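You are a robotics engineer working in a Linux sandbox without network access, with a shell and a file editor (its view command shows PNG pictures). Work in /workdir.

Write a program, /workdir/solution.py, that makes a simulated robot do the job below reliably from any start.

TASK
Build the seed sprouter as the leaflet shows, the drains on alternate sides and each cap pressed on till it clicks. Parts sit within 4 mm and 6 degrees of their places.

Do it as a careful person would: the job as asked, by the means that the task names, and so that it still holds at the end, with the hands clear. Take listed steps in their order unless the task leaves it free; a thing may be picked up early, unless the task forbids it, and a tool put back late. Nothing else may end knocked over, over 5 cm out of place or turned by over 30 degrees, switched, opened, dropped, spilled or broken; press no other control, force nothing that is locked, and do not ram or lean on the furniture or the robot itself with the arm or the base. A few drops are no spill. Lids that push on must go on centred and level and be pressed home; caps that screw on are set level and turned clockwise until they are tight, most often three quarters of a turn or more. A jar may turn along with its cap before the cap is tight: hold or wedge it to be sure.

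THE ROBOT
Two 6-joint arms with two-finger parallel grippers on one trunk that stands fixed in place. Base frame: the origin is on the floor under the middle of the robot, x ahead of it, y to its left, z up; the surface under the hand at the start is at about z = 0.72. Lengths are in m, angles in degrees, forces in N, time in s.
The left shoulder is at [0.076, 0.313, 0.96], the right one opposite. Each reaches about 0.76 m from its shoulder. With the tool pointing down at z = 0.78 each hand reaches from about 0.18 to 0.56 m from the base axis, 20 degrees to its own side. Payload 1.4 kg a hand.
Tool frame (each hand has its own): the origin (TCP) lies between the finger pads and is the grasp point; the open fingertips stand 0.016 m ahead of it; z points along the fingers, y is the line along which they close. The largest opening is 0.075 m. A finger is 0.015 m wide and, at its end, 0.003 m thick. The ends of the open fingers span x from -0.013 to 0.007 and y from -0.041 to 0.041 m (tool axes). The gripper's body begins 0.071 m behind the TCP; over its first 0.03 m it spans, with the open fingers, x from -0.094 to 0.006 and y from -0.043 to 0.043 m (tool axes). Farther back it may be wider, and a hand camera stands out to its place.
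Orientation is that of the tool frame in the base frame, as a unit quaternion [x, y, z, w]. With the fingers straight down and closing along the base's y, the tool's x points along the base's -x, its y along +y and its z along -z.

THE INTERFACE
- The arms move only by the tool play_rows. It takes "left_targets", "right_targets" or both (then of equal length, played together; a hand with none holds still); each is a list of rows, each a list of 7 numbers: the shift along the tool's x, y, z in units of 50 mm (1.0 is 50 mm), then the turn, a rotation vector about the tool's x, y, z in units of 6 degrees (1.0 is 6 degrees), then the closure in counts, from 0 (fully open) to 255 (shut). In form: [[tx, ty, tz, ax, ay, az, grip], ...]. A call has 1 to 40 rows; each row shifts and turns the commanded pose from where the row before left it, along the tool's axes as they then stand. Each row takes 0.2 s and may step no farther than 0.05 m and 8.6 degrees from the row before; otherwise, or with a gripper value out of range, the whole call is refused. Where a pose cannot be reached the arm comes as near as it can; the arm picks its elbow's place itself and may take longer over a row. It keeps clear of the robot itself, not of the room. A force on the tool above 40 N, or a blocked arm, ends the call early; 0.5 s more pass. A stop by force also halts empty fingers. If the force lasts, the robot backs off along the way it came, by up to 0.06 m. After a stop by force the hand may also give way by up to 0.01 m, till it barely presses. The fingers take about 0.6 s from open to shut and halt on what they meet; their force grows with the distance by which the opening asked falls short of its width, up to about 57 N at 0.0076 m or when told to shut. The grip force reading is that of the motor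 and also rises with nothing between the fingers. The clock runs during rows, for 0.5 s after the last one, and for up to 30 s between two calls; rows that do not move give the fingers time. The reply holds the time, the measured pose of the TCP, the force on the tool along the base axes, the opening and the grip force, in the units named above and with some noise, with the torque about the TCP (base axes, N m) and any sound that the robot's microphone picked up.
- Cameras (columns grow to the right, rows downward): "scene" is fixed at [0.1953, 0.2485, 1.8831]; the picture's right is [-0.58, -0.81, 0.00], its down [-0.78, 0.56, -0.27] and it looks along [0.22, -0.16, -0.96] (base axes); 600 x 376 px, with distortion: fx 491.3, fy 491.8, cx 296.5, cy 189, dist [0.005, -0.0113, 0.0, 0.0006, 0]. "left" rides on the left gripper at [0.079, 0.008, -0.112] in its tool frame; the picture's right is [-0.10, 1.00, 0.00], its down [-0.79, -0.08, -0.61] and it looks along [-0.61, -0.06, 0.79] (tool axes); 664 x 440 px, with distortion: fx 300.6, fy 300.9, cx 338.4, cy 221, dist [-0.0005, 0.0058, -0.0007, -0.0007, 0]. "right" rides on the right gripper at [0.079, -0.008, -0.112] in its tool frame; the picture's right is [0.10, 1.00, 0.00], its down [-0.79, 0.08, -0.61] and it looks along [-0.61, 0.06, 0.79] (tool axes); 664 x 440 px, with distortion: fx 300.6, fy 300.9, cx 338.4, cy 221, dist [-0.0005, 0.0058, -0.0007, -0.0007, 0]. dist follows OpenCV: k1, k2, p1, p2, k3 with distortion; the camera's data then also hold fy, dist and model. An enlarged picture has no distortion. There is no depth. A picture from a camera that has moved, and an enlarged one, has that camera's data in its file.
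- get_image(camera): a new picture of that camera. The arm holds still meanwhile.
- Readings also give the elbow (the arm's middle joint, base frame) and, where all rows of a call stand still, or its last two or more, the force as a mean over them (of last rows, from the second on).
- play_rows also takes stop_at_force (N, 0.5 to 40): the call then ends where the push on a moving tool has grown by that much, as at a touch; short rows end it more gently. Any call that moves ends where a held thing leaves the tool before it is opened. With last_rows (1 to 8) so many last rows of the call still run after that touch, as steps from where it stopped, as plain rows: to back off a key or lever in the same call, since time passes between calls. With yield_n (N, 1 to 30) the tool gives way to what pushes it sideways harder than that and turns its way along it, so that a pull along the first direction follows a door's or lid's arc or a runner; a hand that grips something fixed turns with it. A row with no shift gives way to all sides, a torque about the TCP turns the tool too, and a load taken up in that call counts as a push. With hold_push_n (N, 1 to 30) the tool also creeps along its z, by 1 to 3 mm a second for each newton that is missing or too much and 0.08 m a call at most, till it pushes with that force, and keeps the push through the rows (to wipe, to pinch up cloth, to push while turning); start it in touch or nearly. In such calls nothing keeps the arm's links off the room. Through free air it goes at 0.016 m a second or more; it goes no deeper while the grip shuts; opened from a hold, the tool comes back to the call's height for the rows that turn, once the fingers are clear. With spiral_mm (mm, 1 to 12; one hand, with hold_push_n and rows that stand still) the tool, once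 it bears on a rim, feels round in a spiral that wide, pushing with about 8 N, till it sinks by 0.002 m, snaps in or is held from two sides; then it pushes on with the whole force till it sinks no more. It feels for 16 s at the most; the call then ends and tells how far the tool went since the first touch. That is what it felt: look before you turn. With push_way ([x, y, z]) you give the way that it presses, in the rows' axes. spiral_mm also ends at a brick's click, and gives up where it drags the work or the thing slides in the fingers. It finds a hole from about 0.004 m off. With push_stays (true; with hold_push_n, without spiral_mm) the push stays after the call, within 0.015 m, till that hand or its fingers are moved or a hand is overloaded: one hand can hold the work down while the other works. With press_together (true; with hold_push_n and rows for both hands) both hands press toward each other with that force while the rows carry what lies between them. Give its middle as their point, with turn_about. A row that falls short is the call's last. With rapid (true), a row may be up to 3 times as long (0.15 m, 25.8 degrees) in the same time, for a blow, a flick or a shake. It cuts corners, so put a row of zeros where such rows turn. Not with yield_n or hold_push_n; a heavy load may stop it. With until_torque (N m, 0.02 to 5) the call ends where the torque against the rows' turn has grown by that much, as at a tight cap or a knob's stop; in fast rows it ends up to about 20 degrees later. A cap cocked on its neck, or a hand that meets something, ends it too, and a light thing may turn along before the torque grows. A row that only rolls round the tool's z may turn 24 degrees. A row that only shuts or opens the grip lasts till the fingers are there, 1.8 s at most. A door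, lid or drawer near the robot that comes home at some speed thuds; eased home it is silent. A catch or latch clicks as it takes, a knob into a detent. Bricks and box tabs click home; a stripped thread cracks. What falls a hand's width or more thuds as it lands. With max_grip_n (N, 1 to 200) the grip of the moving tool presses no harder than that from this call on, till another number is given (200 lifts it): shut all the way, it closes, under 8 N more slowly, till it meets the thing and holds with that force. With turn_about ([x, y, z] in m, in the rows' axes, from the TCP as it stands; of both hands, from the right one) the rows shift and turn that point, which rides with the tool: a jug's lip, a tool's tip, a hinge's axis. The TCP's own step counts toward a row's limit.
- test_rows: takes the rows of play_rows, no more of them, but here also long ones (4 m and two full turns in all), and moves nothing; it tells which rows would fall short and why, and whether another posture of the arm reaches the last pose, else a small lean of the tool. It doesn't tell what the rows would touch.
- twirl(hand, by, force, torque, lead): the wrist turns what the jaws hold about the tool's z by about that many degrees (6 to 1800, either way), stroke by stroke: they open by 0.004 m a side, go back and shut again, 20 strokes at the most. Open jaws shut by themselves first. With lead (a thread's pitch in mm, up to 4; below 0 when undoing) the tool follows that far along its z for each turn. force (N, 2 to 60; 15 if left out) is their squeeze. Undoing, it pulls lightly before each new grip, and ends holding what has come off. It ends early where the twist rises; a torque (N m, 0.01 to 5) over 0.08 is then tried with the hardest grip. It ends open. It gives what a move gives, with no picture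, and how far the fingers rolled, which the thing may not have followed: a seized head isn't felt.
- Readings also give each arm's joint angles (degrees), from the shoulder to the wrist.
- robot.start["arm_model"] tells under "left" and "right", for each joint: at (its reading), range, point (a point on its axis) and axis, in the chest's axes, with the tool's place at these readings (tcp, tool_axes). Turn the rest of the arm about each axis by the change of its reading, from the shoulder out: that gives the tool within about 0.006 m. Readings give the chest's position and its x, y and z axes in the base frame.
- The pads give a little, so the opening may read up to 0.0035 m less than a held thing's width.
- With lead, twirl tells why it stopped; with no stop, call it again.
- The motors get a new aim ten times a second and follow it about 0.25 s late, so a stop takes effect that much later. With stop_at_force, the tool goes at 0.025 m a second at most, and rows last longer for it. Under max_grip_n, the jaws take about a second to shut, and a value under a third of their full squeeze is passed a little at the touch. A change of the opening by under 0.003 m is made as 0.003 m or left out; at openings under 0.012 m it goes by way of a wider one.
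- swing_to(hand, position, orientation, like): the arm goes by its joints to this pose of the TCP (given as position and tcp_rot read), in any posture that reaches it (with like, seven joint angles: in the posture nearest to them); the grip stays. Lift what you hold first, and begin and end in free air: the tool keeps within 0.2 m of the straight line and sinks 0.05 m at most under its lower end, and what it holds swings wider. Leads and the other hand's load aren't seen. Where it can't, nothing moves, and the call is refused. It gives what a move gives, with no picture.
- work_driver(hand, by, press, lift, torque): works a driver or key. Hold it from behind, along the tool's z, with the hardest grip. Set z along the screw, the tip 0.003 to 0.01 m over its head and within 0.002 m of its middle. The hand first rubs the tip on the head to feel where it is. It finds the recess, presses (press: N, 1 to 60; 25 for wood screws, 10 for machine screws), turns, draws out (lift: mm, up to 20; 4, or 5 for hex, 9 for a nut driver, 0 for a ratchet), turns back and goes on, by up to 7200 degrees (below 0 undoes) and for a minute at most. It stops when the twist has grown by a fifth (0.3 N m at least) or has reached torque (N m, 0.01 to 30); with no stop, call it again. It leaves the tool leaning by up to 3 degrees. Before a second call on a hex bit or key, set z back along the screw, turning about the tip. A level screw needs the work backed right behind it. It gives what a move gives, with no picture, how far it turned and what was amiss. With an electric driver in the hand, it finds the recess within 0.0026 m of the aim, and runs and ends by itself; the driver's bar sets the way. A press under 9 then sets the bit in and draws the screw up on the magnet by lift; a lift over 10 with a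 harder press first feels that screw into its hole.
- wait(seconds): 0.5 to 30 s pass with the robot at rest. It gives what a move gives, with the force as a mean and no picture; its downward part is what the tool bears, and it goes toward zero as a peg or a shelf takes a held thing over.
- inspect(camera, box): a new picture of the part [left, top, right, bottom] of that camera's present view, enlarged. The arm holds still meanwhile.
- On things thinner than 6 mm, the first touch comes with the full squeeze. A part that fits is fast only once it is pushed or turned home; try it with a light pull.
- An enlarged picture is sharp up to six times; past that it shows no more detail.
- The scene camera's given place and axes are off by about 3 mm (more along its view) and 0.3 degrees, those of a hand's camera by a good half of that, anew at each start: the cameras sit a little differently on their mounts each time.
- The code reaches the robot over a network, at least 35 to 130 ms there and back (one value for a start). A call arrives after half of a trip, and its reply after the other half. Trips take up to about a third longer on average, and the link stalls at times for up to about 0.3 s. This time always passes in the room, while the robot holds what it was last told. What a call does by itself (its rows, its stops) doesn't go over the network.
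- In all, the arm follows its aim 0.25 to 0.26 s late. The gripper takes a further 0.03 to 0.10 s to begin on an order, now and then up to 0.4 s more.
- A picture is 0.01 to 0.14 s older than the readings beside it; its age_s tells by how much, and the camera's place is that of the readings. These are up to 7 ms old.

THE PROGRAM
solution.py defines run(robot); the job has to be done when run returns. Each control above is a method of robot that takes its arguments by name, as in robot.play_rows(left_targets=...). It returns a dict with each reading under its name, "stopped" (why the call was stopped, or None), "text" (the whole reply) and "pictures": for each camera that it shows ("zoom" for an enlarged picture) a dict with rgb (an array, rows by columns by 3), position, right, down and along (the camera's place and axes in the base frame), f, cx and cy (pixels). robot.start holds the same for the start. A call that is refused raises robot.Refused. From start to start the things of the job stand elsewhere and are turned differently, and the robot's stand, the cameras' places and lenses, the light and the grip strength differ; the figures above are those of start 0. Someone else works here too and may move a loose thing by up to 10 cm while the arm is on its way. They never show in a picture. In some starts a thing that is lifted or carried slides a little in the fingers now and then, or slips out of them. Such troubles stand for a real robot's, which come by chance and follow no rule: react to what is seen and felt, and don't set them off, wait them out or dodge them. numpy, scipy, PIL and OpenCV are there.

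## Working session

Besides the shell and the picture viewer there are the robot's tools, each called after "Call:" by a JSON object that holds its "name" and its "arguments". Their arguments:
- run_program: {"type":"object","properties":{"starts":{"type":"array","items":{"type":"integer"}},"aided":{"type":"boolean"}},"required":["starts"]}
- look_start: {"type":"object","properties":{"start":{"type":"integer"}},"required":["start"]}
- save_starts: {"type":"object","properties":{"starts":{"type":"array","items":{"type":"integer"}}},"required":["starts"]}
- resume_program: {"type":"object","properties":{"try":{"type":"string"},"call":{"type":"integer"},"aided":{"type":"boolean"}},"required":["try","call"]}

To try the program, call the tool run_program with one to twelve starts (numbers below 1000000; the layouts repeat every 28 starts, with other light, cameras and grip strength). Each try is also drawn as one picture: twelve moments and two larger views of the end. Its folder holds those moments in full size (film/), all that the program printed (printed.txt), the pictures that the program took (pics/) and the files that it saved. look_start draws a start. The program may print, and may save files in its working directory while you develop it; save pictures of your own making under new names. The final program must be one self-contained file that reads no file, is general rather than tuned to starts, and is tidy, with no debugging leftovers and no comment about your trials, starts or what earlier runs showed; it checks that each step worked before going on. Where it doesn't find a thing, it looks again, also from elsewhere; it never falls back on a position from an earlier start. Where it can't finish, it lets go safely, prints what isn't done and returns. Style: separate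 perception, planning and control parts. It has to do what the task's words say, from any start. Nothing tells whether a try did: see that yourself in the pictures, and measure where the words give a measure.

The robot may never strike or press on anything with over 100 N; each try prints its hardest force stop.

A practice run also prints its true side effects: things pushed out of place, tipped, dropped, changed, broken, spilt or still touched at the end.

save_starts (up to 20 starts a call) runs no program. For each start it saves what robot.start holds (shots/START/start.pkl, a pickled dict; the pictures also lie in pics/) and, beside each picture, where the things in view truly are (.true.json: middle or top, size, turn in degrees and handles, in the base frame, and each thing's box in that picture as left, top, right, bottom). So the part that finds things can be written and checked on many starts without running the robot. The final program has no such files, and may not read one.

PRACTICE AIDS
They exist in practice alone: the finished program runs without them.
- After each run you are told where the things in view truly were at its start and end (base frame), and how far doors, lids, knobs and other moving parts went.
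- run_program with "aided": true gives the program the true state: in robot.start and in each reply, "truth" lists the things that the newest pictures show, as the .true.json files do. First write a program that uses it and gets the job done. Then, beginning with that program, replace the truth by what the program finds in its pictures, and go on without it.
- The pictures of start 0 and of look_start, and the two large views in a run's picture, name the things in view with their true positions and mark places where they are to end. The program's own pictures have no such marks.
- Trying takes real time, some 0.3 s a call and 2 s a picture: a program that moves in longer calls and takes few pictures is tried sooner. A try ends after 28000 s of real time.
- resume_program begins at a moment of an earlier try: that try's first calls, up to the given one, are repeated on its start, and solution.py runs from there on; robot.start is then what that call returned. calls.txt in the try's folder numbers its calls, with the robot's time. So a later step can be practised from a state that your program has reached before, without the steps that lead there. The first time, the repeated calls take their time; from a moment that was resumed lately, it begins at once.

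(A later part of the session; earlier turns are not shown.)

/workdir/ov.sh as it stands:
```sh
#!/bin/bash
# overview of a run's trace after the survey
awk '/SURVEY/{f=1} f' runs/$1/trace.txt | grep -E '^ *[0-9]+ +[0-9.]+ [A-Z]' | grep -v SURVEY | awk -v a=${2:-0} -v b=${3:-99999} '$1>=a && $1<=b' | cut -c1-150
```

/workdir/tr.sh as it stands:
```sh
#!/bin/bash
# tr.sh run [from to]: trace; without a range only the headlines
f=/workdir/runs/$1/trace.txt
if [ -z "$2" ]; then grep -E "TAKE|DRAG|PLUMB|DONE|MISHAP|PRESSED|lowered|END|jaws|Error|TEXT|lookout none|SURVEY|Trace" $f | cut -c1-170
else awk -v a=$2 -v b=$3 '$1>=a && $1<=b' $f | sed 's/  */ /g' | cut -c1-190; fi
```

```bash
cd /workdir && cat dev/p2_fit.py dev/p3_find.py; cat dev/x_drag.py dev/h1.py dev/layouts.py dev/sub.py
```

```text
# ======================================================================================
# Perception
# ======================================================================================


# Each colour's range of hue (degrees), saturation and value.
COLOURS = {"red": ((-22, 14), (0.45, 1), (0.2, 1)), "yellow": ((36, 64), (0.5, 1), (0.4, 1)),
           "wood": ((16, 46), (0.33, 0.9), (0.12, 0.85)), "green": ((72, 150), (0.35, 1), (0.1, 1)),
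           "blue": ((190, 230), (0.4, 1), (0.15, 1)), "white": ((-30, 330), (0, 0.22), (0.35, 1))}


def to_hsv(rgb):
    hsv = cv2.cvtColor(np.clip(rgb, 0, 1).astype(np.float32), cv2.COLOR_RGB2HSV)
    hsv[..., 0] = (hsv[..., 0] + 30) % 360 - 30
    return hsv


def resemblance(tones, colour):
    """From 0 to 1: how well these tones pass for the colour, in shade or sheen too."""
    if colour == "wood":
        return np.maximum(resemblance(tones, "yellow"), resemblance(tones, "white"))
    hue, saturation, value = np.moveaxis(to_hsv(tones ** 2), -1, 0)
    if colour == "white":
        return np.clip((0.5 - saturation) / 0.15, 0, 1) * np.clip((value - 0.12) / 0.1, 0, 1)
    low, high = COLOURS[colour][0]
    return np.clip((saturation - 0.12) / 0.13, 0, 1) * (hue > low - 20) * (hue < high + 15)


class Picture:
    """A camera's view: its lens, the best guess of its true pose, its pixels, and what the grippers hide."""

    def __init__(self, data, camera):
        self.camera = camera
        self.rgb = np.asarray(data["rgb"])
        self.height, self.width = self.rgb.shape[:2]
        u, _, v = np.linalg.svd(np.column_stack([data["right"], data["down"], data["along"]]))
        self.read_pose = pose(u @ v, data["position"])
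        self.pose = self.read_pose
        self.focal = np.array([data["f"], data.get("fy", data["f"])], float)
        self.centre = np.array([data["cx"], data["cy"]], float) - 0.5
        self.lens = np.array(data.get("dist", np.zeros(5)), float)
        self.tones = cv2.GaussianBlur(np.sqrt(self.rgb.astype(np.float32) / 255), (0, 0), 0.6)
        self.hidden = np.zeros((self.height, self.width), np.uint8)

    def moved(self, frame):
        """The same lens at another pose, to foresee what it would show."""
        view = copy.copy(self)
        view.pose, view.hidden = frame, np.zeros_like(self.hidden)
        return view

    @property
    def eye(self):
        return self.pose[:3, 3]

    def project(self, points):
        local = apply(inverse(self.pose), points)
        depth = np.maximum(local[..., 2], 5 * MM)
        x, y = local[..., 0] / depth, local[..., 1] / depth
        k1, k2, p1, p2, k3 = self.lens
        r = np.minimum(x * x + y * y, 3.0)
        gain = 1 + r * (k1 + r * (k2 + r * k3))
        return np.stack([x * gain + p2 * r + 2 * (p1 * x * y + p2 * x * x) * (r < 3),
                         y * gain + p1 * r + 2 * (p2 * x * y + p1 * y * y) * (r < 3)], -1) * self.focal + self.centre

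    def rays(self, pixels):
        plain = (np.asarray(pixels, float).reshape(-1, 1, 2) - self.centre) / self.focal
        plain = cv2.undistortPoints(plain, np.eye(3), self.lens).reshape(-1, 2)
        ways = np.c_[plain, np.ones(len(plain))] @ self.pose[:3, :3].T
        return ways / np.linalg.norm(ways, axis=1)[:, None]

    def on_level(self, pixels, z):
        ways = self.rays(pixels)
        return self.eye + ways * ((z - self.eye[2]) / np.minimum(ways[:, 2], -0.02))[:, None]

    def shows(self, pixels, border=3):
        column, row = np.round(np.clip(pixels, -1, 1e4)).astype(int).T
        inside = (column >= border) & (column < self.width - border) & (row >= border) & (row < self.height - border)
        return inside & (self.hidden[np.clip(row, 0, self.height - 1), np.clip(column, 0, self.width - 1)] == 0)

    def hide(self, hulls, margin):
        """Marks convex bodies (corner points in the base frame), grown by the margin, as hiding."""
        for corners in hulls:
            depth = apply(inverse(self.pose), corners)[:, 2]
            if depth.min() > 15 * MM:
                outline = cv2.convexHull(np.clip(self.project(corners), -5000, 5000).round().astype(np.int32))
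                cv2.fillConvexPoly(self.hidden, outline, 1)
                cv2.polylines(self.hidden, [outline], True, 1, max(1, int(2 * margin * self.focal[0] / depth.mean())))


def sample(image, pixels):
    pixels = pixels.astype(np.float32)
    return cv2.remap(image, pixels[..., 0], pixels[..., 1], cv2.INTER_LINEAR, borderMode=cv2.BORDER_REPLICATE)


def hidden_by(bodies, points, eye):
    """Which of the points these bodies hide from the eye."""
    hidden = np.zeros(len(points), bool)
    for shape, frame in bodies:
        back = inverse(frame)
        hidden |= shape.hides(apply(back, points), apply(back, eye))
    return hidden


def visible_edges(picture, shape, frame, others=()):
    """The part's edge points (base frame) that should show, with their tangents and kinds."""
    eye = apply(inverse(frame), picture.eye)
    points, tangents, kinds = shape.edges(eye)
    keep = ~shape.hides(points, eye)
    points = apply(frame, points)
    keep &= ~hidden_by(others, points, picture.eye)
    keep &= picture.shows(picture.project(points)) & ((points - picture.eye) @ picture.pose[:3, 2] > 20 * MM)
    return points[keep], tangents[keep] @ frame[:3, :3].T, kinds[keep]


class EdgeEvidence:
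    """For each visible edge point of a part: the picture's edges across it, and how a step moves it."""

    CANDIDATES = 5

    def __init__(self, picture, shape, frame, doubt, others):
        points, tangents, self.kinds = visible_edges(picture, shape, frame, others)
        self.count = len(points)
        if not self.count:
            return
        pixels = picture.project(points)
        along = picture.project(points + 0.1 * MM * tangents) - pixels
        along /= np.linalg.norm(along, axis=1)[:, None] + 1e-12
        across = np.c_[-along[:, 1], along[:, 0]]
        slope = np.stack([((picture.project(points + 0.01 * MM * axis) - pixels) * across).sum(1) / (0.01 * MM)
                          for axis in np.eye(3)], 1)
        self.jacobian = np.c_[slope, np.cross(points - frame[:3, 3], slope)]
        sway = np.sqrt(np.einsum("ni,ij,nj->n", self.jacobian, doubt, self.jacobian))
        per_mm = float(np.median(np.linalg.norm(slope, axis=1))) * MM
        self.grain = max(1.0, per_mm / 3.5)
        self.reach = float(np.clip(2.5 * np.percentile(sway, 80), 4, 45 * self.grain))
        self.jacobian /= self.grain
        self.worth = np.where(self.kinds == MAIN, 1.0, 0.6)
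        back, aside = inverse(frame), slope / np.linalg.norm(slope, axis=1)[:, None] * 0.8 * MM
        covered = [shape.hides(apply(back, points + way * aside), apply(back, picture.eye), behind=True) for way in (-1, 1)]
        self._find_candidates(picture, pixels, along, across, per_mm, covered, shape.colour)

    def _find_candidates(self, picture, pixels, along, across, per_mm, covered, colour):
        gap = int(round(2 * self.grain))
        width = max(3, int(round(2.2 * per_mm)))
        pad = max(gap, width)
        offsets = np.arange(-int(2 * self.reach) - pad, int(2 * self.reach) + pad + 1) * 0.5
        line = pixels[:, None] + across[:, None] * offsets[None, :, None]
        profile = np.mean([sample(picture.tones, line + along[:, None] * a) for a in (-3, -1.5, 0, 1.5, 3)], axis=0)
        size = len(offsets)

        def part(shift):
            return profile[:, pad + shift:size - pad + shift]

        response = np.linalg.norm(part(gap) - part(-gap), axis=2)
        groove = np.minimum(part(width).sum(2), part(-width).sum(2)) - part(0).sum(2)
        smooth = (part(width) + part(-width)).sum(2) / 2 - part(0).sum(2)
        ring = self.kinds == RING
        response[ring] = np.maximum(smooth, 0)[ring]
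        peaks = np.zeros_like(response)
        peaks[:, 1:-1] = response[:, 1:-1] * ((response[:, 1:-1] > response[:, :-2]) & (response[:, 1:-1] >= response[:, 2:]))
        peaks[ring] *= (groove > 0.3 * smooth)[ring]
        coloured = resemblance(profile, colour)
        tint = np.maximum(covered[0][:, None] * coloured[:, :-2 * pad], covered[1][:, None] * coloured[:, 2 * pad:])
        tint = np.where((covered[0] | covered[1])[:, None], 0.4 + 0.6 * tint, 1.0).astype(np.float32)
        best = np.clip(np.argsort(-peaks * tint, axis=1)[:, :self.CANDIDATES], 1, peaks.shape[1] - 2)
        rows = np.arange(len(peaks))[:, None]
        before, at, after = response[rows, best - 1], response[rows, best], response[rows, best + 1]
        fine = np.clip(0.5 * (before - after) / np.minimum(before - 2 * at + after, -1e-9), -0.5, 0.5)
        self.offsets = offsets[pad + best] + 0.5 * fine
        strength = peaks[rows, best] ** 2
        found = pixels[:, None] + across[:, None] * self.offsets[..., None]
        shown = picture.shows(found.reshape(-1, 2), 1).reshape(best.shape)
        self.weights = strength / (strength + 0.016 ** 2) * tint[rows, best] * shown
        self.offsets = (self.offsets / self.grain).astype(np.float32)

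    def likeness(self, steps, width, stride=1):
        """For each step, edge point and candidate: how well they agree."""
        moved = (steps @ self.jacobian[::stride].T).astype(np.float32)
        miss = self.offsets[None, ::stride] - moved[:, :, None]
        return self.weights[::stride] * np.exp(-0.5 * np.minimum((miss / width) ** 2, 40))

    def gain(self, steps, width, stride):
        return 0.25 * stride * np.log(self.likeness(steps, width, stride).max(2) + 0.25) @ self.worth[::stride]

    def normal_equations(self, steps, width):
        like = self.likeness(steps, width)
        share = like / (like.sum(2, keepdims=True) + 0.15) * (self.worth / (4 * max(width, 0.7) ** 2))[:, None]
        return (self.jacobian.T * share.sum(2)[:, None]) @ self.jacobian, (share * self.offsets).sum(2) @ self.jacobian


class Fit:
    """A fitted pose, what the picture tells of it, and the share of each kind of edge that was found.

    Information and pull are the two sides of the normal equations for the step from the guess.
    """

    def __init__(self, guess, frame, information, pull, kinds, support):
        self.guess, self.frame, self.information, self.pull = guess, frame, information, pull
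        self.seen = int((kinds == MAIN).sum())
        shown = np.array([(kinds == kind).sum() > 5 for kind in (MAIN, MINOR, RING)])
        shares = [float(support[kinds == kind].mean()) if shown[kind] else 0.0 for kind in (MAIN, MINOR, RING)]
        self.main, self.minor, self.rings = shares
        self.score = float(np.average(shares, weights=shown * (2, 1, 1) + 1e-9))


def fit_edges(picture, shape, guess, doubt, others=()):
    """Fits the part's pose to the edges in the picture. Doubt is the covariance of the guess."""
    belief = np.linalg.inv(doubt)
    frame, search = guess, doubt
    result = Fit(guess, guess, np.zeros((6, 6)), np.zeros(6), np.zeros(0), np.zeros(0))
    for turn in range(3):
        evidence = EdgeEvidence(picture, shape, frame, search, others)
        if evidence.count < 12:
            break
        home, reach = step_between(frame, guess), evidence.reach / evidence.grain

        def merit(steps, width, stride=1):
            away = steps - home
            return evidence.gain(steps, width, stride) - 0.5 * np.einsum("ki,ij,kj->k", away, belief, away)

        steps, widths = np.zeros((1, 6)), (1.2, 0.8, 0.6, 0.6)
        if turn == 0 and reach > 4.5:
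            draws = np.random.default_rng(0).standard_normal((1500, 6)) * np.linspace(0.2, 1.1, 1500)[:, None]
            draws = draws @ np.linalg.cholesky(search).T
            coarse = max(1.5, reach / 7)
            ranked = np.argsort(-merit(draws, coarse, max(1, evidence.count // 130)))
            steps, widths = np.vstack([steps, draws[ranked[:15]]]), np.geomspace(coarse, 0.6, 12)
        for width in widths:
            information, pull = evidence.normal_equations(steps, width)
            steps = np.linalg.solve(information + belief, (pull + belief @ home)[..., None])[..., 0]
        best = int(np.argmax(merit(steps, 0.8)))
        frame = nudged(frame, steps[best])
        result = Fit(guess, frame, information[best], (information[best] + belief) @ step_between(guess, frame),
                     evidence.kinds, evidence.likeness(steps[best:best + 1], 1.0)[0].max(1))
        search = np.linalg.inv(information[best] + belief)
    return result


def fit_widely(picture, shape, guess, doubt, others):
    """Like fit_edges, but splits a doubt that is too wide for one search along its widest direction.

    A divider's long edges fit anywhere along its length, so that its ends need a finer search.
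    """
    variances, ways = np.linalg.eigh(doubt[:3, :3])
    if variances[-1] < ((7 if shape in DIVIDERS else 20) * MM) ** 2:
        return fit_edges(picture, shape, guess, doubt, others)
    widest = doubt[:, :3] @ ways[:, -1] / math.sqrt(variances[-1])
    fits = [fit_edges(picture, shape, nudged(guess, share * widest), doubt - 0.85 * np.outer(widest, widest), others)
            for share in np.linspace(-2.1, 2.1, 7)]
    return max(fits, key=lambda fit: fit.score * min(fit.seen, 80, 0.8 * max(each.seen for each in fits)))
TABLE_LOW, TABLE_HIGH = np.array([0.13, -0.62]), np.array([0.93, 0.80])


def colour_masks(picture):
    """Where each colour shows, once the camera's cast is taken out."""
    rgb = cv2.GaussianBlur(picture.rgb.astype(np.float32) / 255, (0, 0), 0.6)
    grey = rgb[(rgb.min(2) > 0.72 * rgb.max(2)) & (rgb.min(2) > 0.3)]
    if len(grey) > 2000:
        cast = np.median(grey, axis=0)
        rgb = rgb * (cast.mean() / cast)
    hsv = to_hsv(rgb)
    return {name: cv2.inRange(hsv, *np.array(ranges, float).T) // 255 for name, ranges in COLOURS.items()}


class TopView:
    """A picture laid out on a level plane, with the direction and strength of its edges."""

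    CELL = 2.5 * MM

    def __init__(self, picture, z):
        self.z = z
        grid = np.stack(np.meshgrid(*(np.arange(a, b, self.CELL) for a, b in zip(TABLE_LOW, TABLE_HIGH)), [z]), -1)[:, :, 0]
        self.pixels = picture.project(grid)
        ahead = (grid - picture.eye) @ picture.pose[:3, 2] > 30 * MM
        self.shown = (picture.shows(self.pixels.reshape(-1, 2)).reshape(ahead.shape) & ahead).astype(np.uint8)
        self.shown = cv2.erode(self.shown, np.ones((3, 3), np.uint8)).astype(np.float32)
        top = cv2.GaussianBlur(sample(picture.tones, self.pixels), (0, 0), 0.5)
        dx, dy = (cv2.Sobel(top, cv2.CV_32F, a, 1 - a, scale=1 / 8) for a in (1, 0))
        xx, yy, xy = (dx * dx).sum(2), (dy * dy).sum(2), (dx * dy).sum(2)
        self.doubled = np.dstack([xx - yy, 2 * xy]) * (self.shown / (xx + yy + 0.012 ** 2))[..., None]

    def rectangles(self, half_x, half_y, count):
        """The best places for a rectangle of this size: (score, frame), best first."""
        height, width = self.shown.shape
        best, best_yaw = np.zeros((height, width), np.float32), np.zeros((height, width), np.float32)
        for yaw in np.arange(0, 90 if half_x == half_y else 180, 6) * DEG:
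            score = self._score(yaw, half_x, half_y)
            best_yaw[score > best] = yaw
            best = np.maximum(best, score)
        best = cv2.GaussianBlur(best, (0, 0), 1.0)
        found = []
        for _ in range(count):
            _, score, _, (column, row) = cv2.minMaxLoc(best)
            found.append((score, upright(*(TABLE_LOW + self.CELL * np.array([column, row])), TABLE, best_yaw[row, column])))
            cv2.circle(best, (column, row), int(20 * MM / self.CELL), 0, -1)
        return found

    def _score(self, yaw, half_x, half_y):
        height, width = self.shown.shape
        size = int(math.hypot(height, width))
        warp = cv2.getRotationMatrix2D((width / 2, height / 2), yaw / DEG, 1)
        warp[:, 2] += ((size - width) / 2, (size - height) / 2)
        aligned = self.doubled @ np.array([math.cos(2 * yaw), math.sin(2 * yaw)], np.float32)
        aligned, shown = (cv2.warpAffine(image, warp, (size, size)) for image in (aligned, self.shown))
        sides = []
        for sign, axis, across, along in ((1, 1, half_x, half_y), (-1, 0, half_y, half_x)):
            window = (1, int(1.8 * along / self.CELL))[::sign]
            share = cv2.blur(shown, window)
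            line = (cv2.blur(np.maximum(sign * aligned, 0) ** 3, window) + 0.06) / (share + 0.2) * 1.2
            line = cv2.dilate(line, np.ones((1, 5)[::sign], np.uint8))
            sides += [np.roll(line, way * round(across / self.CELL), axis) for way in (-1, 1)]
        return cv2.warpAffine(np.prod(sides, axis=0) ** 0.25, warp, (width, height), flags=cv2.WARP_INVERSE_MAP)

    def share(self, mask, frame, half_x, half_y):
        """The share of a rectangle's shown area that the mask covers."""
        steps = np.linspace(-1, 1, 12)
        points = apply(frame, np.stack(np.meshgrid(steps * half_x, steps * half_y, [0.0]), -1).reshape(-1, 3))
        cells = ((points[:, :2] - TABLE_LOW) / self.CELL)[None]
        shown = sample(self.shown, cells)
        return float((sample(mask, sample(self.pixels, cells)) * shown).sum() / (shown.sum() + 20))


def mishap_turns(shape):
    """The ways other than level in which a fallen part may come to rest: a cap topples, the rest get propped up."""
    if shape in CAPS:
        return [rot_y(math.pi)] + [rot_z(yaw * DEG) @ rot_y(90 * DEG) for yaw in range(0, 360, 30)]
    if shape is FLAT_DIVIDER:
        return [rot((tilt * DEG, 0, 0)) for tilt in (-9, 9, -18, 18)] + [rot_y(tilt * DEG) for tilt in (-22, 22, -45, 45)]
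    return [rot(rot_z(way * DEG)[:, 1] * 11 * DEG) for way in range(0, 360, 180 if shape is DIVIDER else 60)]


class Sighting:
    """A hint that a part rests on a level: the pixel of a point on its axis, that point's height in the part, and its yaw."""

    def __init__(self, shape, pixel, level, height, yaw=0.0, score=0.0):
        self.shape, self.pixel, self.level, self.height, self.yaw, self.score = shape, pixel, level, height, yaw, score

    def frame(self, picture, turn=np.eye(3)):
        """Where the part is, if it rests turned like this."""
        turn = rot_z(self.yaw) @ turn
        mark = turn[:, 2] * self.height
        return pose(turn, picture.on_level(self.pixel, self.level + mark[2] - (self.shape.corners @ turn[2]).min())[0] - mark)


# The level rectangles that parts are known by: height, half sizes (mm), least share of the part's colour, and the parts.
OUTLINES = ((44, 64, 64, 0.5, (DISH, *TRAYS)), (9, 65, 65, 0.5, (LID,)), (3, 11, 61, 0.5, (FLAT_DIVIDER,)), (8, 58, 45, 0.25, HOLDERS))


def rectangle_sightings(picture, masks, shapes, levels):
    """Where the larger parts may rest: the lowest first, and of these the clearest."""
    sightings = []
    for (z, half_x, half_y, least, group), level in itertools.product(OUTLINES, levels):
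        if shapes.intersection(group):
            view = TopView(picture, level + z * MM)
            for (score, frame), shape in itertools.product(view.rectangles(half_x * MM, half_y * MM, 12), shapes.intersection(group)):
                if score > 0.42 and view.share(masks[shape.colour], frame, 0.65 * half_x * MM, 0.65 * half_y * MM) > least:
                    sightings.append(Sighting(shape, picture.project((*frame[:2, 3], view.z)), level, z * MM, yaw_of(frame), score))
    return sorted(sightings, key=lambda sighting: (sighting.level, -sighting.score))


def cap_sightings(picture, masks, shapes, levels):
    """Spots of a cap's colour and size."""
    sightings = []
    for shape in shapes.intersection(CAPS):
        _, _, stats, centres = cv2.connectedComponentsWithStats(masks[shape.colour] & (1 - picture.hidden))
        for (area, pixel), level in itertools.product(zip(stats[1:, cv2.CC_STAT_AREA], centres[1:]), levels):
            place = picture.on_level(pixel, level + shape.middle[2])[0]
            way = place - picture.eye
            slant = way @ picture.pose[:3, 2] / length(way)
            expected = shape.size[0] * shape.size[2] * 1.15 * (picture.focal[0] / length(way)) ** 2 / slant ** 3
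            if 0.45 < area / expected < 1.7 and np.all((place[:2] > TABLE_LOW) & (place[:2] < TABLE_HIGH)):
                sightings.append(Sighting(shape, pixel, level, shape.middle[2]))
    return sightings


def fit_drain(picture, shape, frame, others):
    """Of a tray's four quarter turns, the fit whose rings round the drain show best; or None if that is unclear."""
    fits = sorted((fit_edges(picture, shape, frame @ pose(rot_z(turn * 90 * DEG)), spread(MM, 0.5 * DEG), others)
                   for turn in range(4)), key=lambda fit: -fit.rings)
    return fits[0] if fits[0].rings > 1.4 * fits[1].rings else None


def streak_sightings(picture, masks, trays):
    """White streaks within the trays that have these frames: dividers that may have fallen in."""
    steps, sightings = np.arange(-60, 61, 2) * MM, []
    for frame in trays:
        grid = apply(frame, np.stack(np.meshgrid(steps, steps, [22 * MM]), -1)[:, :, 0])
        white = sample(masks["white"] & (1 - picture.hidden), picture.project(grid))
        _, labels, stats, _ = cv2.connectedComponentsWithStats(white)
        for label in 1 + np.flatnonzero(stats[1:, cv2.CC_STAT_AREA] > 150):
            middle = grid[labels == label].mean(0)
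            way = np.linalg.svd(grid[labels == label] - middle, full_matrices=False)[2][0]
            sightings.append(Sighting(FLAT_DIVIDER, picture.project(middle), frame[2, 3] + FLOOR * MM, 3 * MM, math.atan2(-way[0], way[1])))
    return sightings


def stands_out(picture, frame, others):
    """Whether a flat divider at this frame faces the camera and is whiter than what lies round it, on each side that shows."""
    steps, sight = [], picture.eye - frame[:3, 3]
    for way, run in ((1, 0, 0), (0, 54, 0)), ((-1, 0, 0), (0, 54, 0)), ((0, 1, 0), (7, 0, 0)), ((0, -1, 0), (7, 0, 0)):
        edge = way * FLAT_DIVIDER.size / 2 + np.linspace(-MM, MM, 12)[:, None] * run
        points = apply(frame, np.vstack([edge + (out * np.array(way) + z * UP) * MM for out, z in ((-3, 3), (3, 3), (3, 0))]))
        pixels = picture.project(points)
        shown = (picture.shows(pixels) & ~hidden_by(others, points + 3 * MM * UP, picture.eye)).reshape(3, -1).all(0)
        white = sample(picture.tones, pixels[None])[0].min(1).reshape(3, -1)
        steps.append(np.percentile((white[0] - white[1:].min(0))[shown], 30) if shown.sum() > 3 else None)
    return sight @ frame[:3, 2] > 0.4 * length(sight) and None not in steps[:2] and all(step is None or step > 0.03 for step in steps)


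def convincing(picture, shape, fit, others, fallen):
    """Whether a fit in an enlarged picture shows that the part is there."""
    if shape is FLAT_DIVIDER:
        return fit.seen >= 50 and fit.main > 0.62 and stands_out(picture, fit.frame, others)
    return fit.seen >= 30 and fit.main > 0.66 + 0.08 * fallen and (shape in CAPS or fit.minor > 0.45)
def _xrun(self):
    w,m,H,P=self.world,self.motion,self.handler,self.planner
    self.scout.survey()
    far=lambda p:-min(length((p.frame[:3,3]-ARMS[h].base)[:2]) for h in HANDS)
    todo=[p for p in sorted(w.loose(),key=far) if p.shape in CAPS][:4]
    full=dict(DRAG_STANCES)
    for k,p in enumerate(todo):
        for s in CAPS: DRAG_STANCES[s]=[(l,r) for l,r in full[s] if l>=(62,70,66,62)[k]]
        if p not in w.parts: continue
        c=P.drag(p,[])
        if not c: log('VARIANT none',p.shape.name,where(p.frame)); continue
        try:
            H.drag(p,c); self.scout.search()
            log('VARIANT',p.shape.name,where(p.frame),'->',where(w.parts[-1].frame),'wanted',where(c.seat.frame),'J',np.round(ARMS[c.hand].solve(p.frame@c.grasp)/DEG),self.scout.missing)
        except Mishap as e:
            self.recover(); self.scout.search()
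Job.run=_xrun
from lib import *
exec(open('layouts.py').read())
w=true_world(24); P=Planner(w)
if not w.loose(DISH): w.add(DISH,upright(0.472,0.1,TABLE),spread(MM,DEG))
P.mark_ground()
w.error[w.arm_states['left'][:6]]=np.array([-0.2,0.9,-0.1,-3.5,-0.7,-0.3])*DEG
w.error[w.arm_states['left'][6:9]]+=np.array([3.95,0,-0.64])*MM*-3.5
for h in HANDS: w.read[h]=viewpoint(h,*PARKED); w.opening[h]=0
p=max(w.loose(SIPHON_CAP),key=lambda p:p.frame[0,3]+p.frame[1,3]); print(p.frame[:3,3])
later=[(TOWER,w.loose(DISH)[0].frame)]
print(P.rescue(p,later),P.drag(p,later))
hand='left'; bearing=math.atan2(*(p.frame[:3,3]-ARMS[hand].base)[1::-1]); way=-rot_z(bearing)[:,0]
spot=p.frame[:3,3]+p.shape.size[2]*UP-4*MM*way
for lean in (54,58,62,66,70):
  for roll in (-110,-90,-70,70,90,110):
    t=tips_at(spot,bearing,lean,roll)
    print(lean,roll,np.round(w.joints_for(hand,t)/DEG),'strain %.1f'%P.strain(hand,t,PICK_HEIGHTS),'risk %.1f'%P.risk(hand,t,PICK_HEIGHTS,0.0,w.bodies([p])))
def true_world(s):
    st=pickle.load(open(f'/workdir/shots/{s}/start.pkl','rb')); w=World(st); th={}
    for f in glob.glob(f'/workdir/shots/{s}/pics/*.true.json'):
        for t in json.load(open(f))['things']: th[t['name'],tuple(t['centre'])]=t
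    for t in th.values():
        if t['name'] in SHAPES and t['name']!='white tray divider': w.add(SHAPES[t['name']],truth_pose(t),spread(MM,DEG))
    if not w.loose(DISH): w.add(DISH,upright(.472,.1,TABLE,-90*DEG),spread(MM,DEG))
    return w
def sub(f,pairs):
    s=open(f).read()
    for a,b in pairs:
        assert a in s,(f,a)
        s=s.replace(a,b)
    open(f,'w').write(s)
def between(f,a,b,new):
    s=open(f).read(); i=s.index(a); j=s.index(b,i+1) if b else len(s)
    open(f,'w').write(s[:i]+new+s[j:])
```

```bash
cd /workdir && ./ov.sh 027_start52 | head -60; ./tr.sh 027_start52 78 112 | grep -v "play" | head -90
```

```text
  66   49.2 DRAG siphon cap (718,598,-0.0 y0.0 t0.0) left lean 66 cost 5.0 to (677,579,-0.0 y0.0 t0.0)
  78   67.9 FORGET siphon cap (719,599,-0.0 y0.0 t0.0)
  80   67.9 ADD siphon cap (712,594,9.8 y-155.8 t89.5) 
  80   67.9 TAKE seed tray (546,266,-0.0 y-73.7 t0.0) left lean 10 cost 1.1 
  84   75.0 FORGET seed tray (341,403,0.0 y-125.2 t0.0)
  84   75.0 MISHAP the seed tray has been moved
  98   81.9 ADD seed tray (340,403,0.0 y-125.2 t0.0) 
  98   81.9 MAKE ROOM [0.71 0.59 0.73] 0.14
  98   81.9 TAKE seed tray (546,266,0.0 y-73.7 t0.0) left lean 10 cost 1.2 
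 104   95.0 FORGET seed tray (340,403,-0.0 y-125.2 t0.0)
 104   95.0 MISHAP the seed tray has been moved
 118  102.1 ADD seed tray (340,403,0.0 y-125.2 t0.0) 
 118  102.1 MAKE ROOM [0.71 0.59 0.73] 0.14
 118  102.1 TAKE seed tray (546,266,0.0 y-73.6 t0.1) left lean 10 cost 1.1 
 124  115.3 FORGET seed tray (340,403,-0.0 y-125.2 t0.0)
 124  115.3 MISHAP the seed tray has been moved
 138  122.5 ADD seed tray (340,403,0.0 y-125.2 t0.0) 
 138  122.5 MAKE ROOM [0.71 0.59 0.73] 0.14
 138  122.5 TAKE seed tray (320,647,-0.0 y-0.2 t0.0) left lean 0 cost 1.8 
 142  136.7 FORGET vent cap (511,532,0.0 y0.0 t0.0)
 142  136.7 MISHAP the vent cap has been moved
 160  145.2 ADD vent cap (510,532,0.0 y-0.0 t0.0) 
 160  145.2 TAKE seed tray (546,266,0.0 y-73.6 t0.1) left lean 10 cost 1.5 
 166  149.7 FORGET seed tray (340,402,-0.0 y-125.0 t0.0)
 166  149.7 MISHAP the seed tray has been moved
 180  156.3 ADD seed tray (340,402,0.0 y-125.1 t0.0) 
 180  156.3 TAKE seed tray (340,402,0.0 y-125.1 t0.0) left lean 10 cost 1.4 
 193  172.0 INSTALL seed tray on (474,99,0.0 y-0.1 t0.0)
 213  192.1 DONE seed tray rel [0.1 -0.4 0.2|0.0 -0.1 -0.0] at (474,99,39.2 y-90.1 t0.1)
 213  192.1 MAKE ROOM [0.71 0.59 0.73] 0.14
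 213  192.1 TAKE divider (446,-280,7.8 y81.3 t0.0) right lean 38 cost 2.5 
 223  210.9 ADD divider (446,-280,7.8 y81.3 t0.0) 
 224  213.0 INSTALL divider on (473,99,39.2 y-90.1 t0.1)
 255  243.2 DONE divider rel [1.0 1.2 0.4|-1.2 -0.1 0.2] at (475,100,50.5 y90.0 t1.2)
 255  243.2 MAKE ROOM [0.71 0.59 0.73] 0.14
 255  243.2 TAKE siphon cap (298,158,0.0 y0.0 t0.0) left lean 10 cost 1.7 
 266  265.1 INSTALL siphon cap on (474,99,39.2 y-90.2 t0.1)
 294  294.8 Traceback (most recent call last):
 294  294.8 END cpu 75
 78 67.9 FORGET siphon cap (719,599,-0.0 y0.0 t0.0)
 80 67.9 fit l x6.1 siphon cap n86 m0.46 0.00 r0.00 s0.46 [1.4 -2.4 0.3|0.1 0.0 0.0] sd [4.8 4.0 2.3|0.6 0.6 3.0]
 80 67.9 fit l x6.1 siphon cap n82 m0.49 0.40 r0.00 s0.46 [-1.4 3.1 -2.3|-0.2 -0.2 -0.0] sd [4.9 4.1 2.5|0.6 0.6 10.4]
 80 67.9 fit l x6.1 siphon cap n72 m0.65 0.48 r0.00 s0.59 [1.6 -2.0 0.2|0.0 -0.0 7.7] sd [4.9 4.1 2.5|0.6 0.6 10.4]
 80 67.9 fit l x6.1 siphon cap n81 m0.70 0.41 r0.00 s0.60 [0.1 0.4 0.4|-0.0 0.1 2.7] sd [4.9 4.1 2.5|0.6 0.6 10.4]
 80 67.9 fit l x6.1 siphon cap n86 m0.52 0.45 r0.00 s0.49 [-3.2 1.7 1.9|-0.0 0.0 -12.9] sd [4.9 4.1 2.5|0.6 0.6 10.4]
 80 67.9 fit l x6.1 siphon cap n87 m0.42 0.00 r0.00 s0.42 [-3.7 0.9 0.3|-0.1 -0.0 6.0] sd [4.9 4.1 2.5|0.6 0.6 10.4]
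 80 67.9 fit l x6.1 siphon cap n86 m0.43 0.00 r0.00 s0.43 [-7.9 2.8 1.1|-0.1 -0.1 -0.8] sd [4.9 4.1 2.5|0.6 0.6 10.4]
 80 67.9 fit l x6.1 siphon cap n86 m0.39 0.00 r0.00 s0.39 [-1.3 5.0 -1.3|0.0 0.0 -1.6] sd [4.9 4.1 2.5|0.6 0.6 10.4]
 80 67.9 fit l x6.1 siphon cap n86 m0.58 0.00 r0.00 s0.58 [1.6 2.7 -1.7|0.0 -0.1 14.5] sd [4.9 4.1 2.5|0.6 0.6 10.4]
 80 67.9 fit l x6.1 siphon cap n86 m0.87 0.00 r0.00 s0.87 [-0.3 -1.0 0.3|-0.2 0.5 -5.7] sd [4.9 4.1 2.5|0.6 0.6 10.4]
 80 67.9 fit l x6.1 siphon cap n86 m0.52 0.00 r0.00 s0.52 [-0.9 -0.3 0.8|0.2 -0.2 -8.4] sd [4.9 4.1 2.5|0.6 0.6 10.4]
 80 67.9 fit l x6.1 siphon cap n92 m0.40 0.47 r0.00 s0.43 [-6.3 0.4 0.9|-0.1 -0.0 3.7] sd [4.9 4.1 2.5|0.6 0.6 10.4]
 80 67.9 fit l x6.1 siphon cap n88 m0.40 0.38 r0.00 s0.39 [-4.9 2.1 -0.1|-0.1 -0.0 -6.7] sd [4.9 4.1 2.5|0.6 0.6 10.4]
 80 67.9 fit l x6.1 siphon cap n77 m0.50 0.43 r0.00 s0.48 [0.0 -3.9 1.1|0.1 0.2 -1.8] sd [4.9 4.1 2.5|0.6 0.6 10.4]
 80 67.9 ADD siphon cap (712,594,9.8 y-155.8 t89.5) 
 80 67.9 TAKE seed tray (546,266,-0.0 y-73.7 t0.0) left lean 10 cost 1.1 
 83 75.0 fit l x1.9 seed tray n163 m0.90 0.86 r0.82 s0.87 [0.9 -1.6 0.9|-0.0 -0.2 -0.1] sd [2.8 2.7 2.4|0.6 0.6 0.6]
 83 75.0 fit l x1.9 seed tray n163 m0.90 0.86 r0.82 s0.87 [0.9 -1.6 0.9|-0.0 -0.2 -0.1] sd [5.1 5.0 2.4|0.6 0.6 2.9]
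 84 75.0 fit s x6.2 seed tray n176 m0.56 0.31 r0.51 s0.49 [0.4 0.5 -0.8|0.1 -0.0 0.0] sd [1.3 2.0 1.7|0.3 0.3 0.3]
 84 75.0 fit s x6.2 seed tray n176 m0.56 0.31 r0.51 s0.49 [0.3 0.1 -0.5|0.1 -0.0 0.1] sd [4.4 4.7 1.7|0.3 0.3 2.8]
 84 75.0 FORGET seed tray (341,403,0.0 y-125.2 t0.0)
 84 75.0 MISHAP the seed tray has been moved
 85 75.0 fit l x2.0 seed tray n162 m0.91 0.87 r0.83 s0.88 [-0.0 0.0 -0.0|0.1 0.0 -0.0] sd [0.6 0.5 0.6|0.4 0.4 0.3]
 87 75.0 fit r x4.4 divider holder n344 m0.92 0.71 r0.00 s0.85 [1.8 -1.3 -0.7|0.1 -0.1 -0.3] sd [3.0 3.2 2.4|0.5 0.5 0.5]
 88 75.0 fit r x4.0 water tray n176 m0.96 0.85 r0.78 s0.89 [-0.3 -0.3 1.0|0.0 0.1 0.0] sd [1.1 0.7 1.0|0.3 0.3 0.3]
 90 75.0 fit s x6.2 divider holder n323 m0.96 0.57 r0.00 s0.83 [2.1 2.3 -3.7|0.3 -0.1 0.0] sd [2.0 2.0 2.7|0.3 0.3 0.3]
 91 75.0 fit s x6.2 lid n64 m0.98 0.72 r0.00 s0.89 [-0.2 -0.7 0.7|0.1 -0.1 0.0] sd [1.7 1.8 1.9|0.3 0.3 0.4]
 95 81.9 fit l x3.5 seed tray n176 m0.94 0.75 r0.91 s0.89 [-3.5 0.2 -1.4|-0.2 0.3 0.3] sd [4.4 3.8 3.5|0.6 0.6 0.6]
 96 81.9 fit l x5.2 seed tray n176 m0.91 0.80 r0.85 s0.87 [-0.3 0.0 0.4|-0.0 -0.0 0.1] sd [1.8 1.4 2.0|0.3 0.3 0.4]
 97 81.9 fit l x1.0 seed tray n156 m0.55 0.65 r0.12 s0.47 [0.3 0.2 -0.2|0.0 0.0 1.2] sd [4.0 4.0 0.8|0.2 0.3 3.0]
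 98 81.9 fit l x2.7 seed tray n156 m0.89 0.61 r0.11 s0.63 [-0.1 -0.1 0.2|-0.2 0.1 -0.4] sd [1.4 1.3 0.8|0.2 0.3 1.5]
 98 81.9 fit l x2.7 seed tray n156 m0.90 0.62 r0.11 s0.63 [-0.1 -0.1 0.1|-0.1 0.1 -0.0] sd [1.0 1.0 1.0|0.5 0.5 0.5]
 98 81.9 fit l x2.7 seed tray n156 m0.90 0.61 r0.10 s0.63 [-0.1 -0.1 0.1|-0.2 0.1 -0.1] sd [1.0 1.0 1.0|0.5 0.5 0.5]
 98 81.9 fit l x2.7 seed tray n156 m0.89 0.74 r0.87 s0.85 [-0.0 -0.0 0.1|-0.1 -0.0 -0.0] sd [1.0 1.0 1.0|0.5 0.5 0.5]
 98 81.9 fit l x2.7 seed tray n156 m0.90 0.75 r0.10 s0.66 [-0.2 -0.1 0.2|-0.2 0.2 -0.1] sd [1.0 1.0 1.0|0.5 0.5 0.5]
 98 81.9 ADD seed tray (340,403,0.0 y-125.2 t0.0) 
 98 81.9 MAKE ROOM [0.71 0.59 0.73] 0.14
 98 81.9 TAKE seed tray (546,266,0.0 y-73.7 t0.0) left lean 10 cost 1.2 
 101 95.0 fit l x1.9 seed tray n165 m0.91 0.82 r0.84 s0.87 [0.4 -0.5 0.2|0.1 -0.1 -0.2] sd [2.4 2.4 2.2|0.6 0.6 0.6]
 101 95.0 fit l x1.9 seed tray n165 m0.91 0.82 r0.84 s0.87 [0.4 -0.5 0.2|0.1 -0.1 -0.2] sd [4.9 4.9 2.2|0.6 0.6 2.9]
 102 95.0 fit l x6.0 siphon cap n86 m0.88 0.00 r0.00 s0.88 [-0.0 -0.3 -0.5|-0.1 -0.0 -0.0] sd [1.5 1.0 1.2|0.4 0.4 0.4]
 102 95.0 fit l x6.0 siphon cap n86 m0.88 0.00 r0.00 s0.88 [-0.1 -0.3 -0.5|-0.1 -0.0 -0.0] sd [4.5 4.4 1.3|0.4 0.4 0.5]
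 103 95.0 fit l x6.0 siphon cap n45 m0.93 0.00 r0.00 s0.93 [-0.1 0.2 -0.2|-0.0 0.1 0.0] sd [1.1 1.0 0.8|0.3 0.4 0.4]
 104 95.0 fit s x6.2 seed tray n176 m0.56 0.30 r0.52 s0.48 [-0.1 0.0 -0.2|0.1 -0.0 0.0] sd [1.0 1.3 1.1|0.3 0.3 0.4]
 104 95.0 fit s x6.2 seed tray n176 m0.56 0.30 r0.52 s0.48 [-0.1 -0.1 -0.1|0.1 -0.0 0.1] sd [4.4 4.5 1.1|0.3 0.3 2.9]
 104 95.0 FORGET seed tray (340,403,-0.0 y-125.2 t0.0)
 104 95.0 MISHAP the seed tray has been moved
 105 95.0 fit l x1.9 seed tray n165 m0.91 0.81 r0.83 s0.86 [-0.2 0.0 -0.1|0.1 0.0 -0.1] sd [0.5 0.5 0.6|0.3 0.3 0.3]
 107 95.0 fit r x4.7 divider holder n344 m0.93 0.68 r0.00 s0.84 [0.3 0.2 -0.5|0.1 -0.0 0.0] sd [0.6 0.5 0.7|0.3 0.3 0.3]
 108 95.0 fit r x4.0 water tray n176 m0.96 0.83 r0.78 s0.88 [-0.4 -0.1 0.5|-0.1 0.1 0.0] sd [0.6 0.5 0.6|0.3 0.3 0.3]
 110 95.0 fit s x6.2 divider holder n323 m0.96 0.58 r0.00 s0.83 [1.5 1.4 -2.2|0.2 -0.1 0.0] sd [1.2 1.1 1.7|0.3 0.3 0.3]
 111 95.0 fit s x6.2 seed tray n176 m0.57 0.70 r0.81 s0.67 [-0.0 -0.1 0.0|0.0 -0.0 -0.0] sd [0.8 1.2 0.9|0.2 0.3 0.3]
```

```bash
cd /workdir && cat dev/show.py | head -30; cd dev && python3 show.py 027_start52 1.0 2 84 111 2>&1 | tail -3; ls ../runs/027_start52/pics | head -40
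```

```text
from lib import *
# show.py run scale cols n n n..
R=records(sys.argv[1]); ims=[]
for n in sys.argv[4:]:
    k=int(n.split(':')[1]) if ':' in n else 0
    r=[r for r in R if r.n==int(n.split(':')[0])][k]; p=picture_of(r)
    ims.append(label(overlay(p,[(r.shape,r.frame)],float(sys.argv[2]),r.others),'%s %s'%(n,r.cam)))
montage(ims,'/workdir/tmp/a.png',int(sys.argv[3]))
000_left.json
000_left.png
000_right.json
000_right.png
000_scene.json
000_scene.png
006_scene.json
006_scene.png
007_zoom.json
007_zoom.png
009_left.json
009_left.png
010_zoom.json
010_zoom.png
012_zoom.json
012_zoom.png
013_zoom.json
013_zoom.png
014_zoom.json
014_zoom.png
015_zoom.json
015_zoom.png
016_zoom.json
016_zoom.png
017_zoom.json
017_zoom.png
018_zoom.json
018_zoom.png
020_left.json
020_left.png
021_zoom.json
021_zoom.png
023_zoom.json
023_zoom.png
024_zoom.json
024_zoom.png
025_zoom.json
025_zoom.png
026_zoom.json
026_zoom.png
```

View /workdir/tmp/a.png

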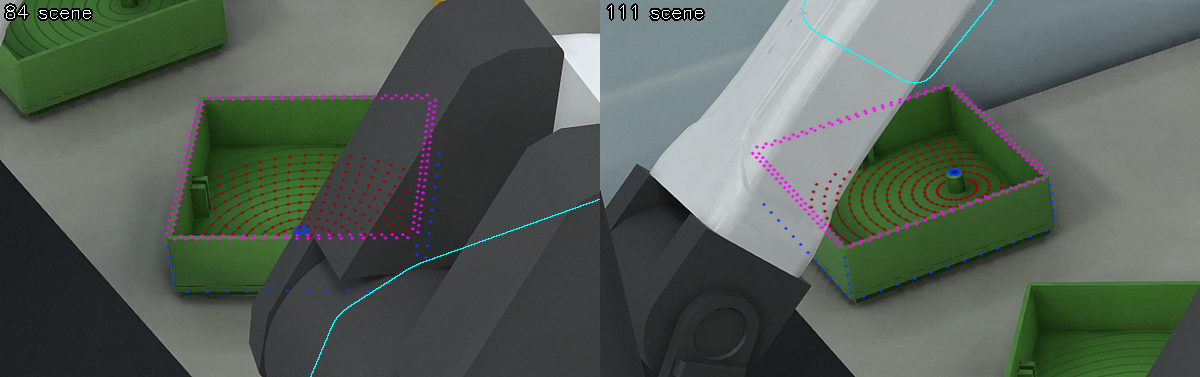

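```bash
cd /workdir && ./tr.sh 027_start52 138 143 | grep -v "play"; cd dev && python3 show.py 027_start52 0.9 2 141 142 2>&1 | tail -3; cd ..; ./ov.sh 027_start51 | head -30
```

```text
 138 122.5 fit l x2.7 seed tray n158 m0.90 0.59 r0.11 s0.62 [-0.1 -0.3 0.2|-0.2 0.1 -0.1] sd [1.4 1.3 0.8|0.2 0.3 1.5]
 138 122.5 fit l x2.7 seed tray n158 m0.90 0.60 r0.11 s0.63 [-0.1 -0.1 0.1|-0.1 0.1 -0.0] sd [1.0 1.0 1.0|0.5 0.5 0.5]
 138 122.5 fit l x2.7 seed tray n158 m0.90 0.59 r0.11 s0.62 [-0.1 -0.1 0.1|-0.1 0.1 -0.0] sd [1.0 1.0 1.0|0.5 0.5 0.5]
 138 122.5 fit l x2.7 seed tray n158 m0.90 0.74 r0.87 s0.85 [0.0 -0.0 0.1|-0.0 -0.0 -0.0] sd [1.0 1.0 1.0|0.5 0.5 0.5]
 138 122.5 fit l x2.7 seed tray n158 m0.90 0.69 r0.11 s0.65 [-0.2 -0.1 0.2|-0.2 0.2 -0.0] sd [1.0 1.0 1.0|0.5 0.5 0.5]
 138 122.5 ADD seed tray (340,403,0.0 y-125.2 t0.0) 
 138 122.5 MAKE ROOM [0.71 0.59 0.73] 0.14
 138 122.5 TAKE seed tray (320,647,-0.0 y-0.2 t0.0) left lean 0 cost 1.8 
 141 136.7 fit l x2.1 seed tray n113 m0.94 0.76 r0.84 s0.87 [-1.5 0.9 0.0|-0.4 -0.3 -0.0] sd [2.5 2.5 2.3|0.6 0.6 0.6]
 141 136.7 fit l x2.1 seed tray n113 m0.94 0.76 r0.84 s0.87 [-1.5 0.9 0.0|-0.4 -0.3 -0.0] sd [4.9 4.9 2.3|0.6 0.6 2.9]
 142 136.7 fit s x6.2 vent cap n87 m0.24 0.00 r0.00 s0.24 [-0.5 -0.1 -0.2|-0.0 0.0 0.0] sd [1.1 1.2 0.9|0.3 0.3 0.3]
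 142 136.7 fit s x6.2 vent cap n87 m0.24 0.00 r0.00 s0.24 [-0.8 -0.4 -0.0|-0.0 -0.0 0.0] sd [4.4 4.4 1.0|0.3 0.3 0.4]
 142 136.7 FORGET vent cap (511,532,0.0 y0.0 t0.0)
 142 136.7 MISHAP the vent cap has been moved
 143 136.7 fit l x2.2 seed tray n113 m0.94 0.77 r0.82 s0.86 [-0.0 -0.0 0.1|-0.2 -0.3 -0.1] sd [0.5 0.5 0.6|0.4 0.4 0.3]
  60   46.5 TAKE seed tray (416,434,0.0 y-91.9 t0.0) left lean 0 cost 1.0 
  63   52.0 FORGET seed tray (416,434,0.0 y-91.9 t0.0)
  63   52.0 MISHAP the seed tray is not where it was
  77   58.3 ADD seed tray (364,446,0.0 y-91.7 t0.0) 
  77   58.3 TAKE seed tray (364,446,0.0 y-91.7 t0.0) left lean 0 cost 1.7 
  91   76.0 INSTALL seed tray on (423,101,0.0 y0.1 t0.0)
 110   96.4 DONE seed tray rel [-0.9 -0.4 0.2|0.0 -0.0 -0.1] at (422,101,39.2 y-90.0 t0.0)
 110   96.4 TAKE divider (400,-134,7.9 y56.1 t0.0) left lean 20 cost 1.8 
 122  113.8 ADD divider (400,-134,7.8 y56.1 t0.0) 
 124  116.0 INSTALL divider on (421,101,39.3 y-90.0 t0.0)
 163  155.5 MISHAP the divider does not sit right
 163  155.5 TAKE divider (421,99,52.2 y89.9 t2.4) left lean 0 cost 1.1 
 178  171.2 INSTALL divider on (421,101,38.9 y-89.9 t0.0)
 208  197.5 DONE divider rel [0.2 1.2 -0.3|3.5 0.4 0.3] at (422,102,49.6 y90.4 t3.5)
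 208  197.5 TAKE siphon cap (531,381,-0.0 y-0.0 t0.0) left lean 10 cost 1.7 
 223  216.8 INSTALL siphon cap on (422,101,38.9 y-89.9 t0.0)
 252  245.0 Traceback (most recent call last):
 252  245.0 END cpu 33
```

View /workdir/tmp/a.png

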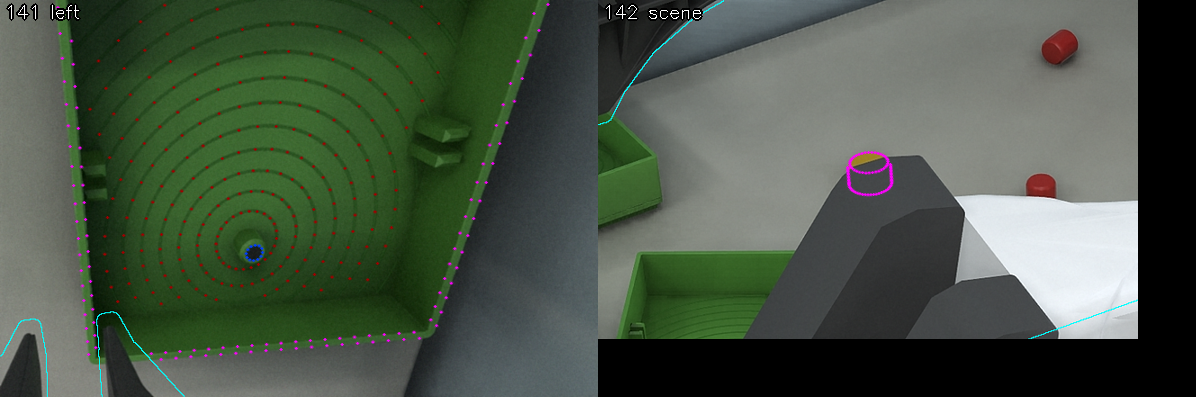

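```bash
cd /workdir && cat dev/dbg.py | head -90; ls runs/027_start52/pics | grep scene | head -20; cat runs/027_start52/pics/006_scene.json
```

```text
import glob, json, pickle, sys, os, time
def load(run,n):
    f=glob.glob(f'/workdir/runs/{run}/pics/{n:03d}_*.png')[0]
    d=json.load(open(f[:-4]+'.json')); d['rgb']=cv2.imread(f)[:,:,::-1].copy()
    return Picture(d,f.split('_')[-1][:-4])
def overlay(pic,items,scale=1.5,others=(),mask=True):
    im=pic.rgb[:,:,::-1].copy()
    if mask:
        e=cv2.morphologyEx(pic.hidden,cv2.MORPH_GRADIENT,np.ones((2,2),np.uint8))>0; im[e]=(255,255,0)
    im=cv2.resize(im,None,fx=scale,fy=scale,interpolation=cv2.INTER_CUBIC)
    for shape,T in items:
        P,_,K=visible_edges(pic,shape,T,others)
        for u,k in zip(pic.project(P),K):
            cv2.circle(im,tuple(np.round(((u+0.5)*scale-0.5)*16).astype(int).tolist()),14,[(255,0,255),(255,60,0),(0,0,160)][k],-1,cv2.LINE_AA,4)
    return im
def fmt(step): return '[%s] mm [%s] deg'%(' '.join('%5.1f'%x for x in step[:3]/MM),' '.join('%5.2f'%x for x in step[3:]/DEG))
def truth_pose(t):
    return upright(t['centre'][0],t['centre'][1],t['foot_top_z'][0],t['yaw']*DEG)
SHAPES={'green seed tray':SEED_TRAY,'blue water tray':WATER_TRAY,'white drip dish':DISH,'sprouter lid':LID,'red siphon cap':SIPHON_CAP,'yellow vent cap':VENT_CAP,'white tray divider':DIVIDER,'divider holder':holder_shape(HOLDER_SLOTS)}
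sys.path.insert(0,'/workdir')
from tools import montage
def scatter(panels,cols=3,size=(380,300),path='/workdir/tmp/a.png'):
    ims=[]
    for title,series in panels:
        im=np.full((size[1],size[0],3),255,np.uint8); allp=np.vstack([np.c_[x,y] for x,y in series]); lo,hi=allp.min(0),allp.max(0); hi=np.maximum(hi,lo+1e-9)
        f=lambda p:tuple(int(v) for v in (20+(p[0]-lo[0])/(hi[0]-lo[0])*(size[0]-40),size[1]-20-(p[1]-lo[1])/(hi[1]-lo[1])*(size[1]-50)))
        cv2.line(im,f((lo[0],0)),f((hi[0],0)),(200,200,200)); cv2.line(im,f((0,lo[1])),f((0,hi[1])),(200,200,200))
        for k,(x,y) in enumerate(series):
            for p in zip(x,y): cv2.circle(im,f(p),2,[(200,0,0),(0,0,220),(0,150,0),(0,150,200),(150,0,150),(0,0,0)][k%6],-1)
        cv2.putText(im,'%s x %.3g..%.3g y %.3g..%.3g'%(title,lo[0],hi[0],lo[1],hi[1]),(4,14),0,0.42,(0,0,0),1); ims.append(im)
    montage(ims,path,cols)
000_scene.json
000_scene.png
006_scene.json
006_scene.png
105_scene.json
105_scene.png
128_scene.json
128_scene.png
150_scene.json
150_scene.png
170_scene.json
170_scene.png
194_scene.json
194_scene.png
{"position": [-0.2256, -0.8071, 1.7012], "right": [0.8143, -0.5804, 0.0], "down": [-0.3548, -0.4978, -0.7914], "along": [0.4593, 0.6445, -0.6112], "f": 508.3, "cx": 296.5, "cy": 189.0, "fy": 508.8, "dist": [0.005, -0.0113, 0.0, 0.0006, 0], "model": "radial", "age_s": 0.093}
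```

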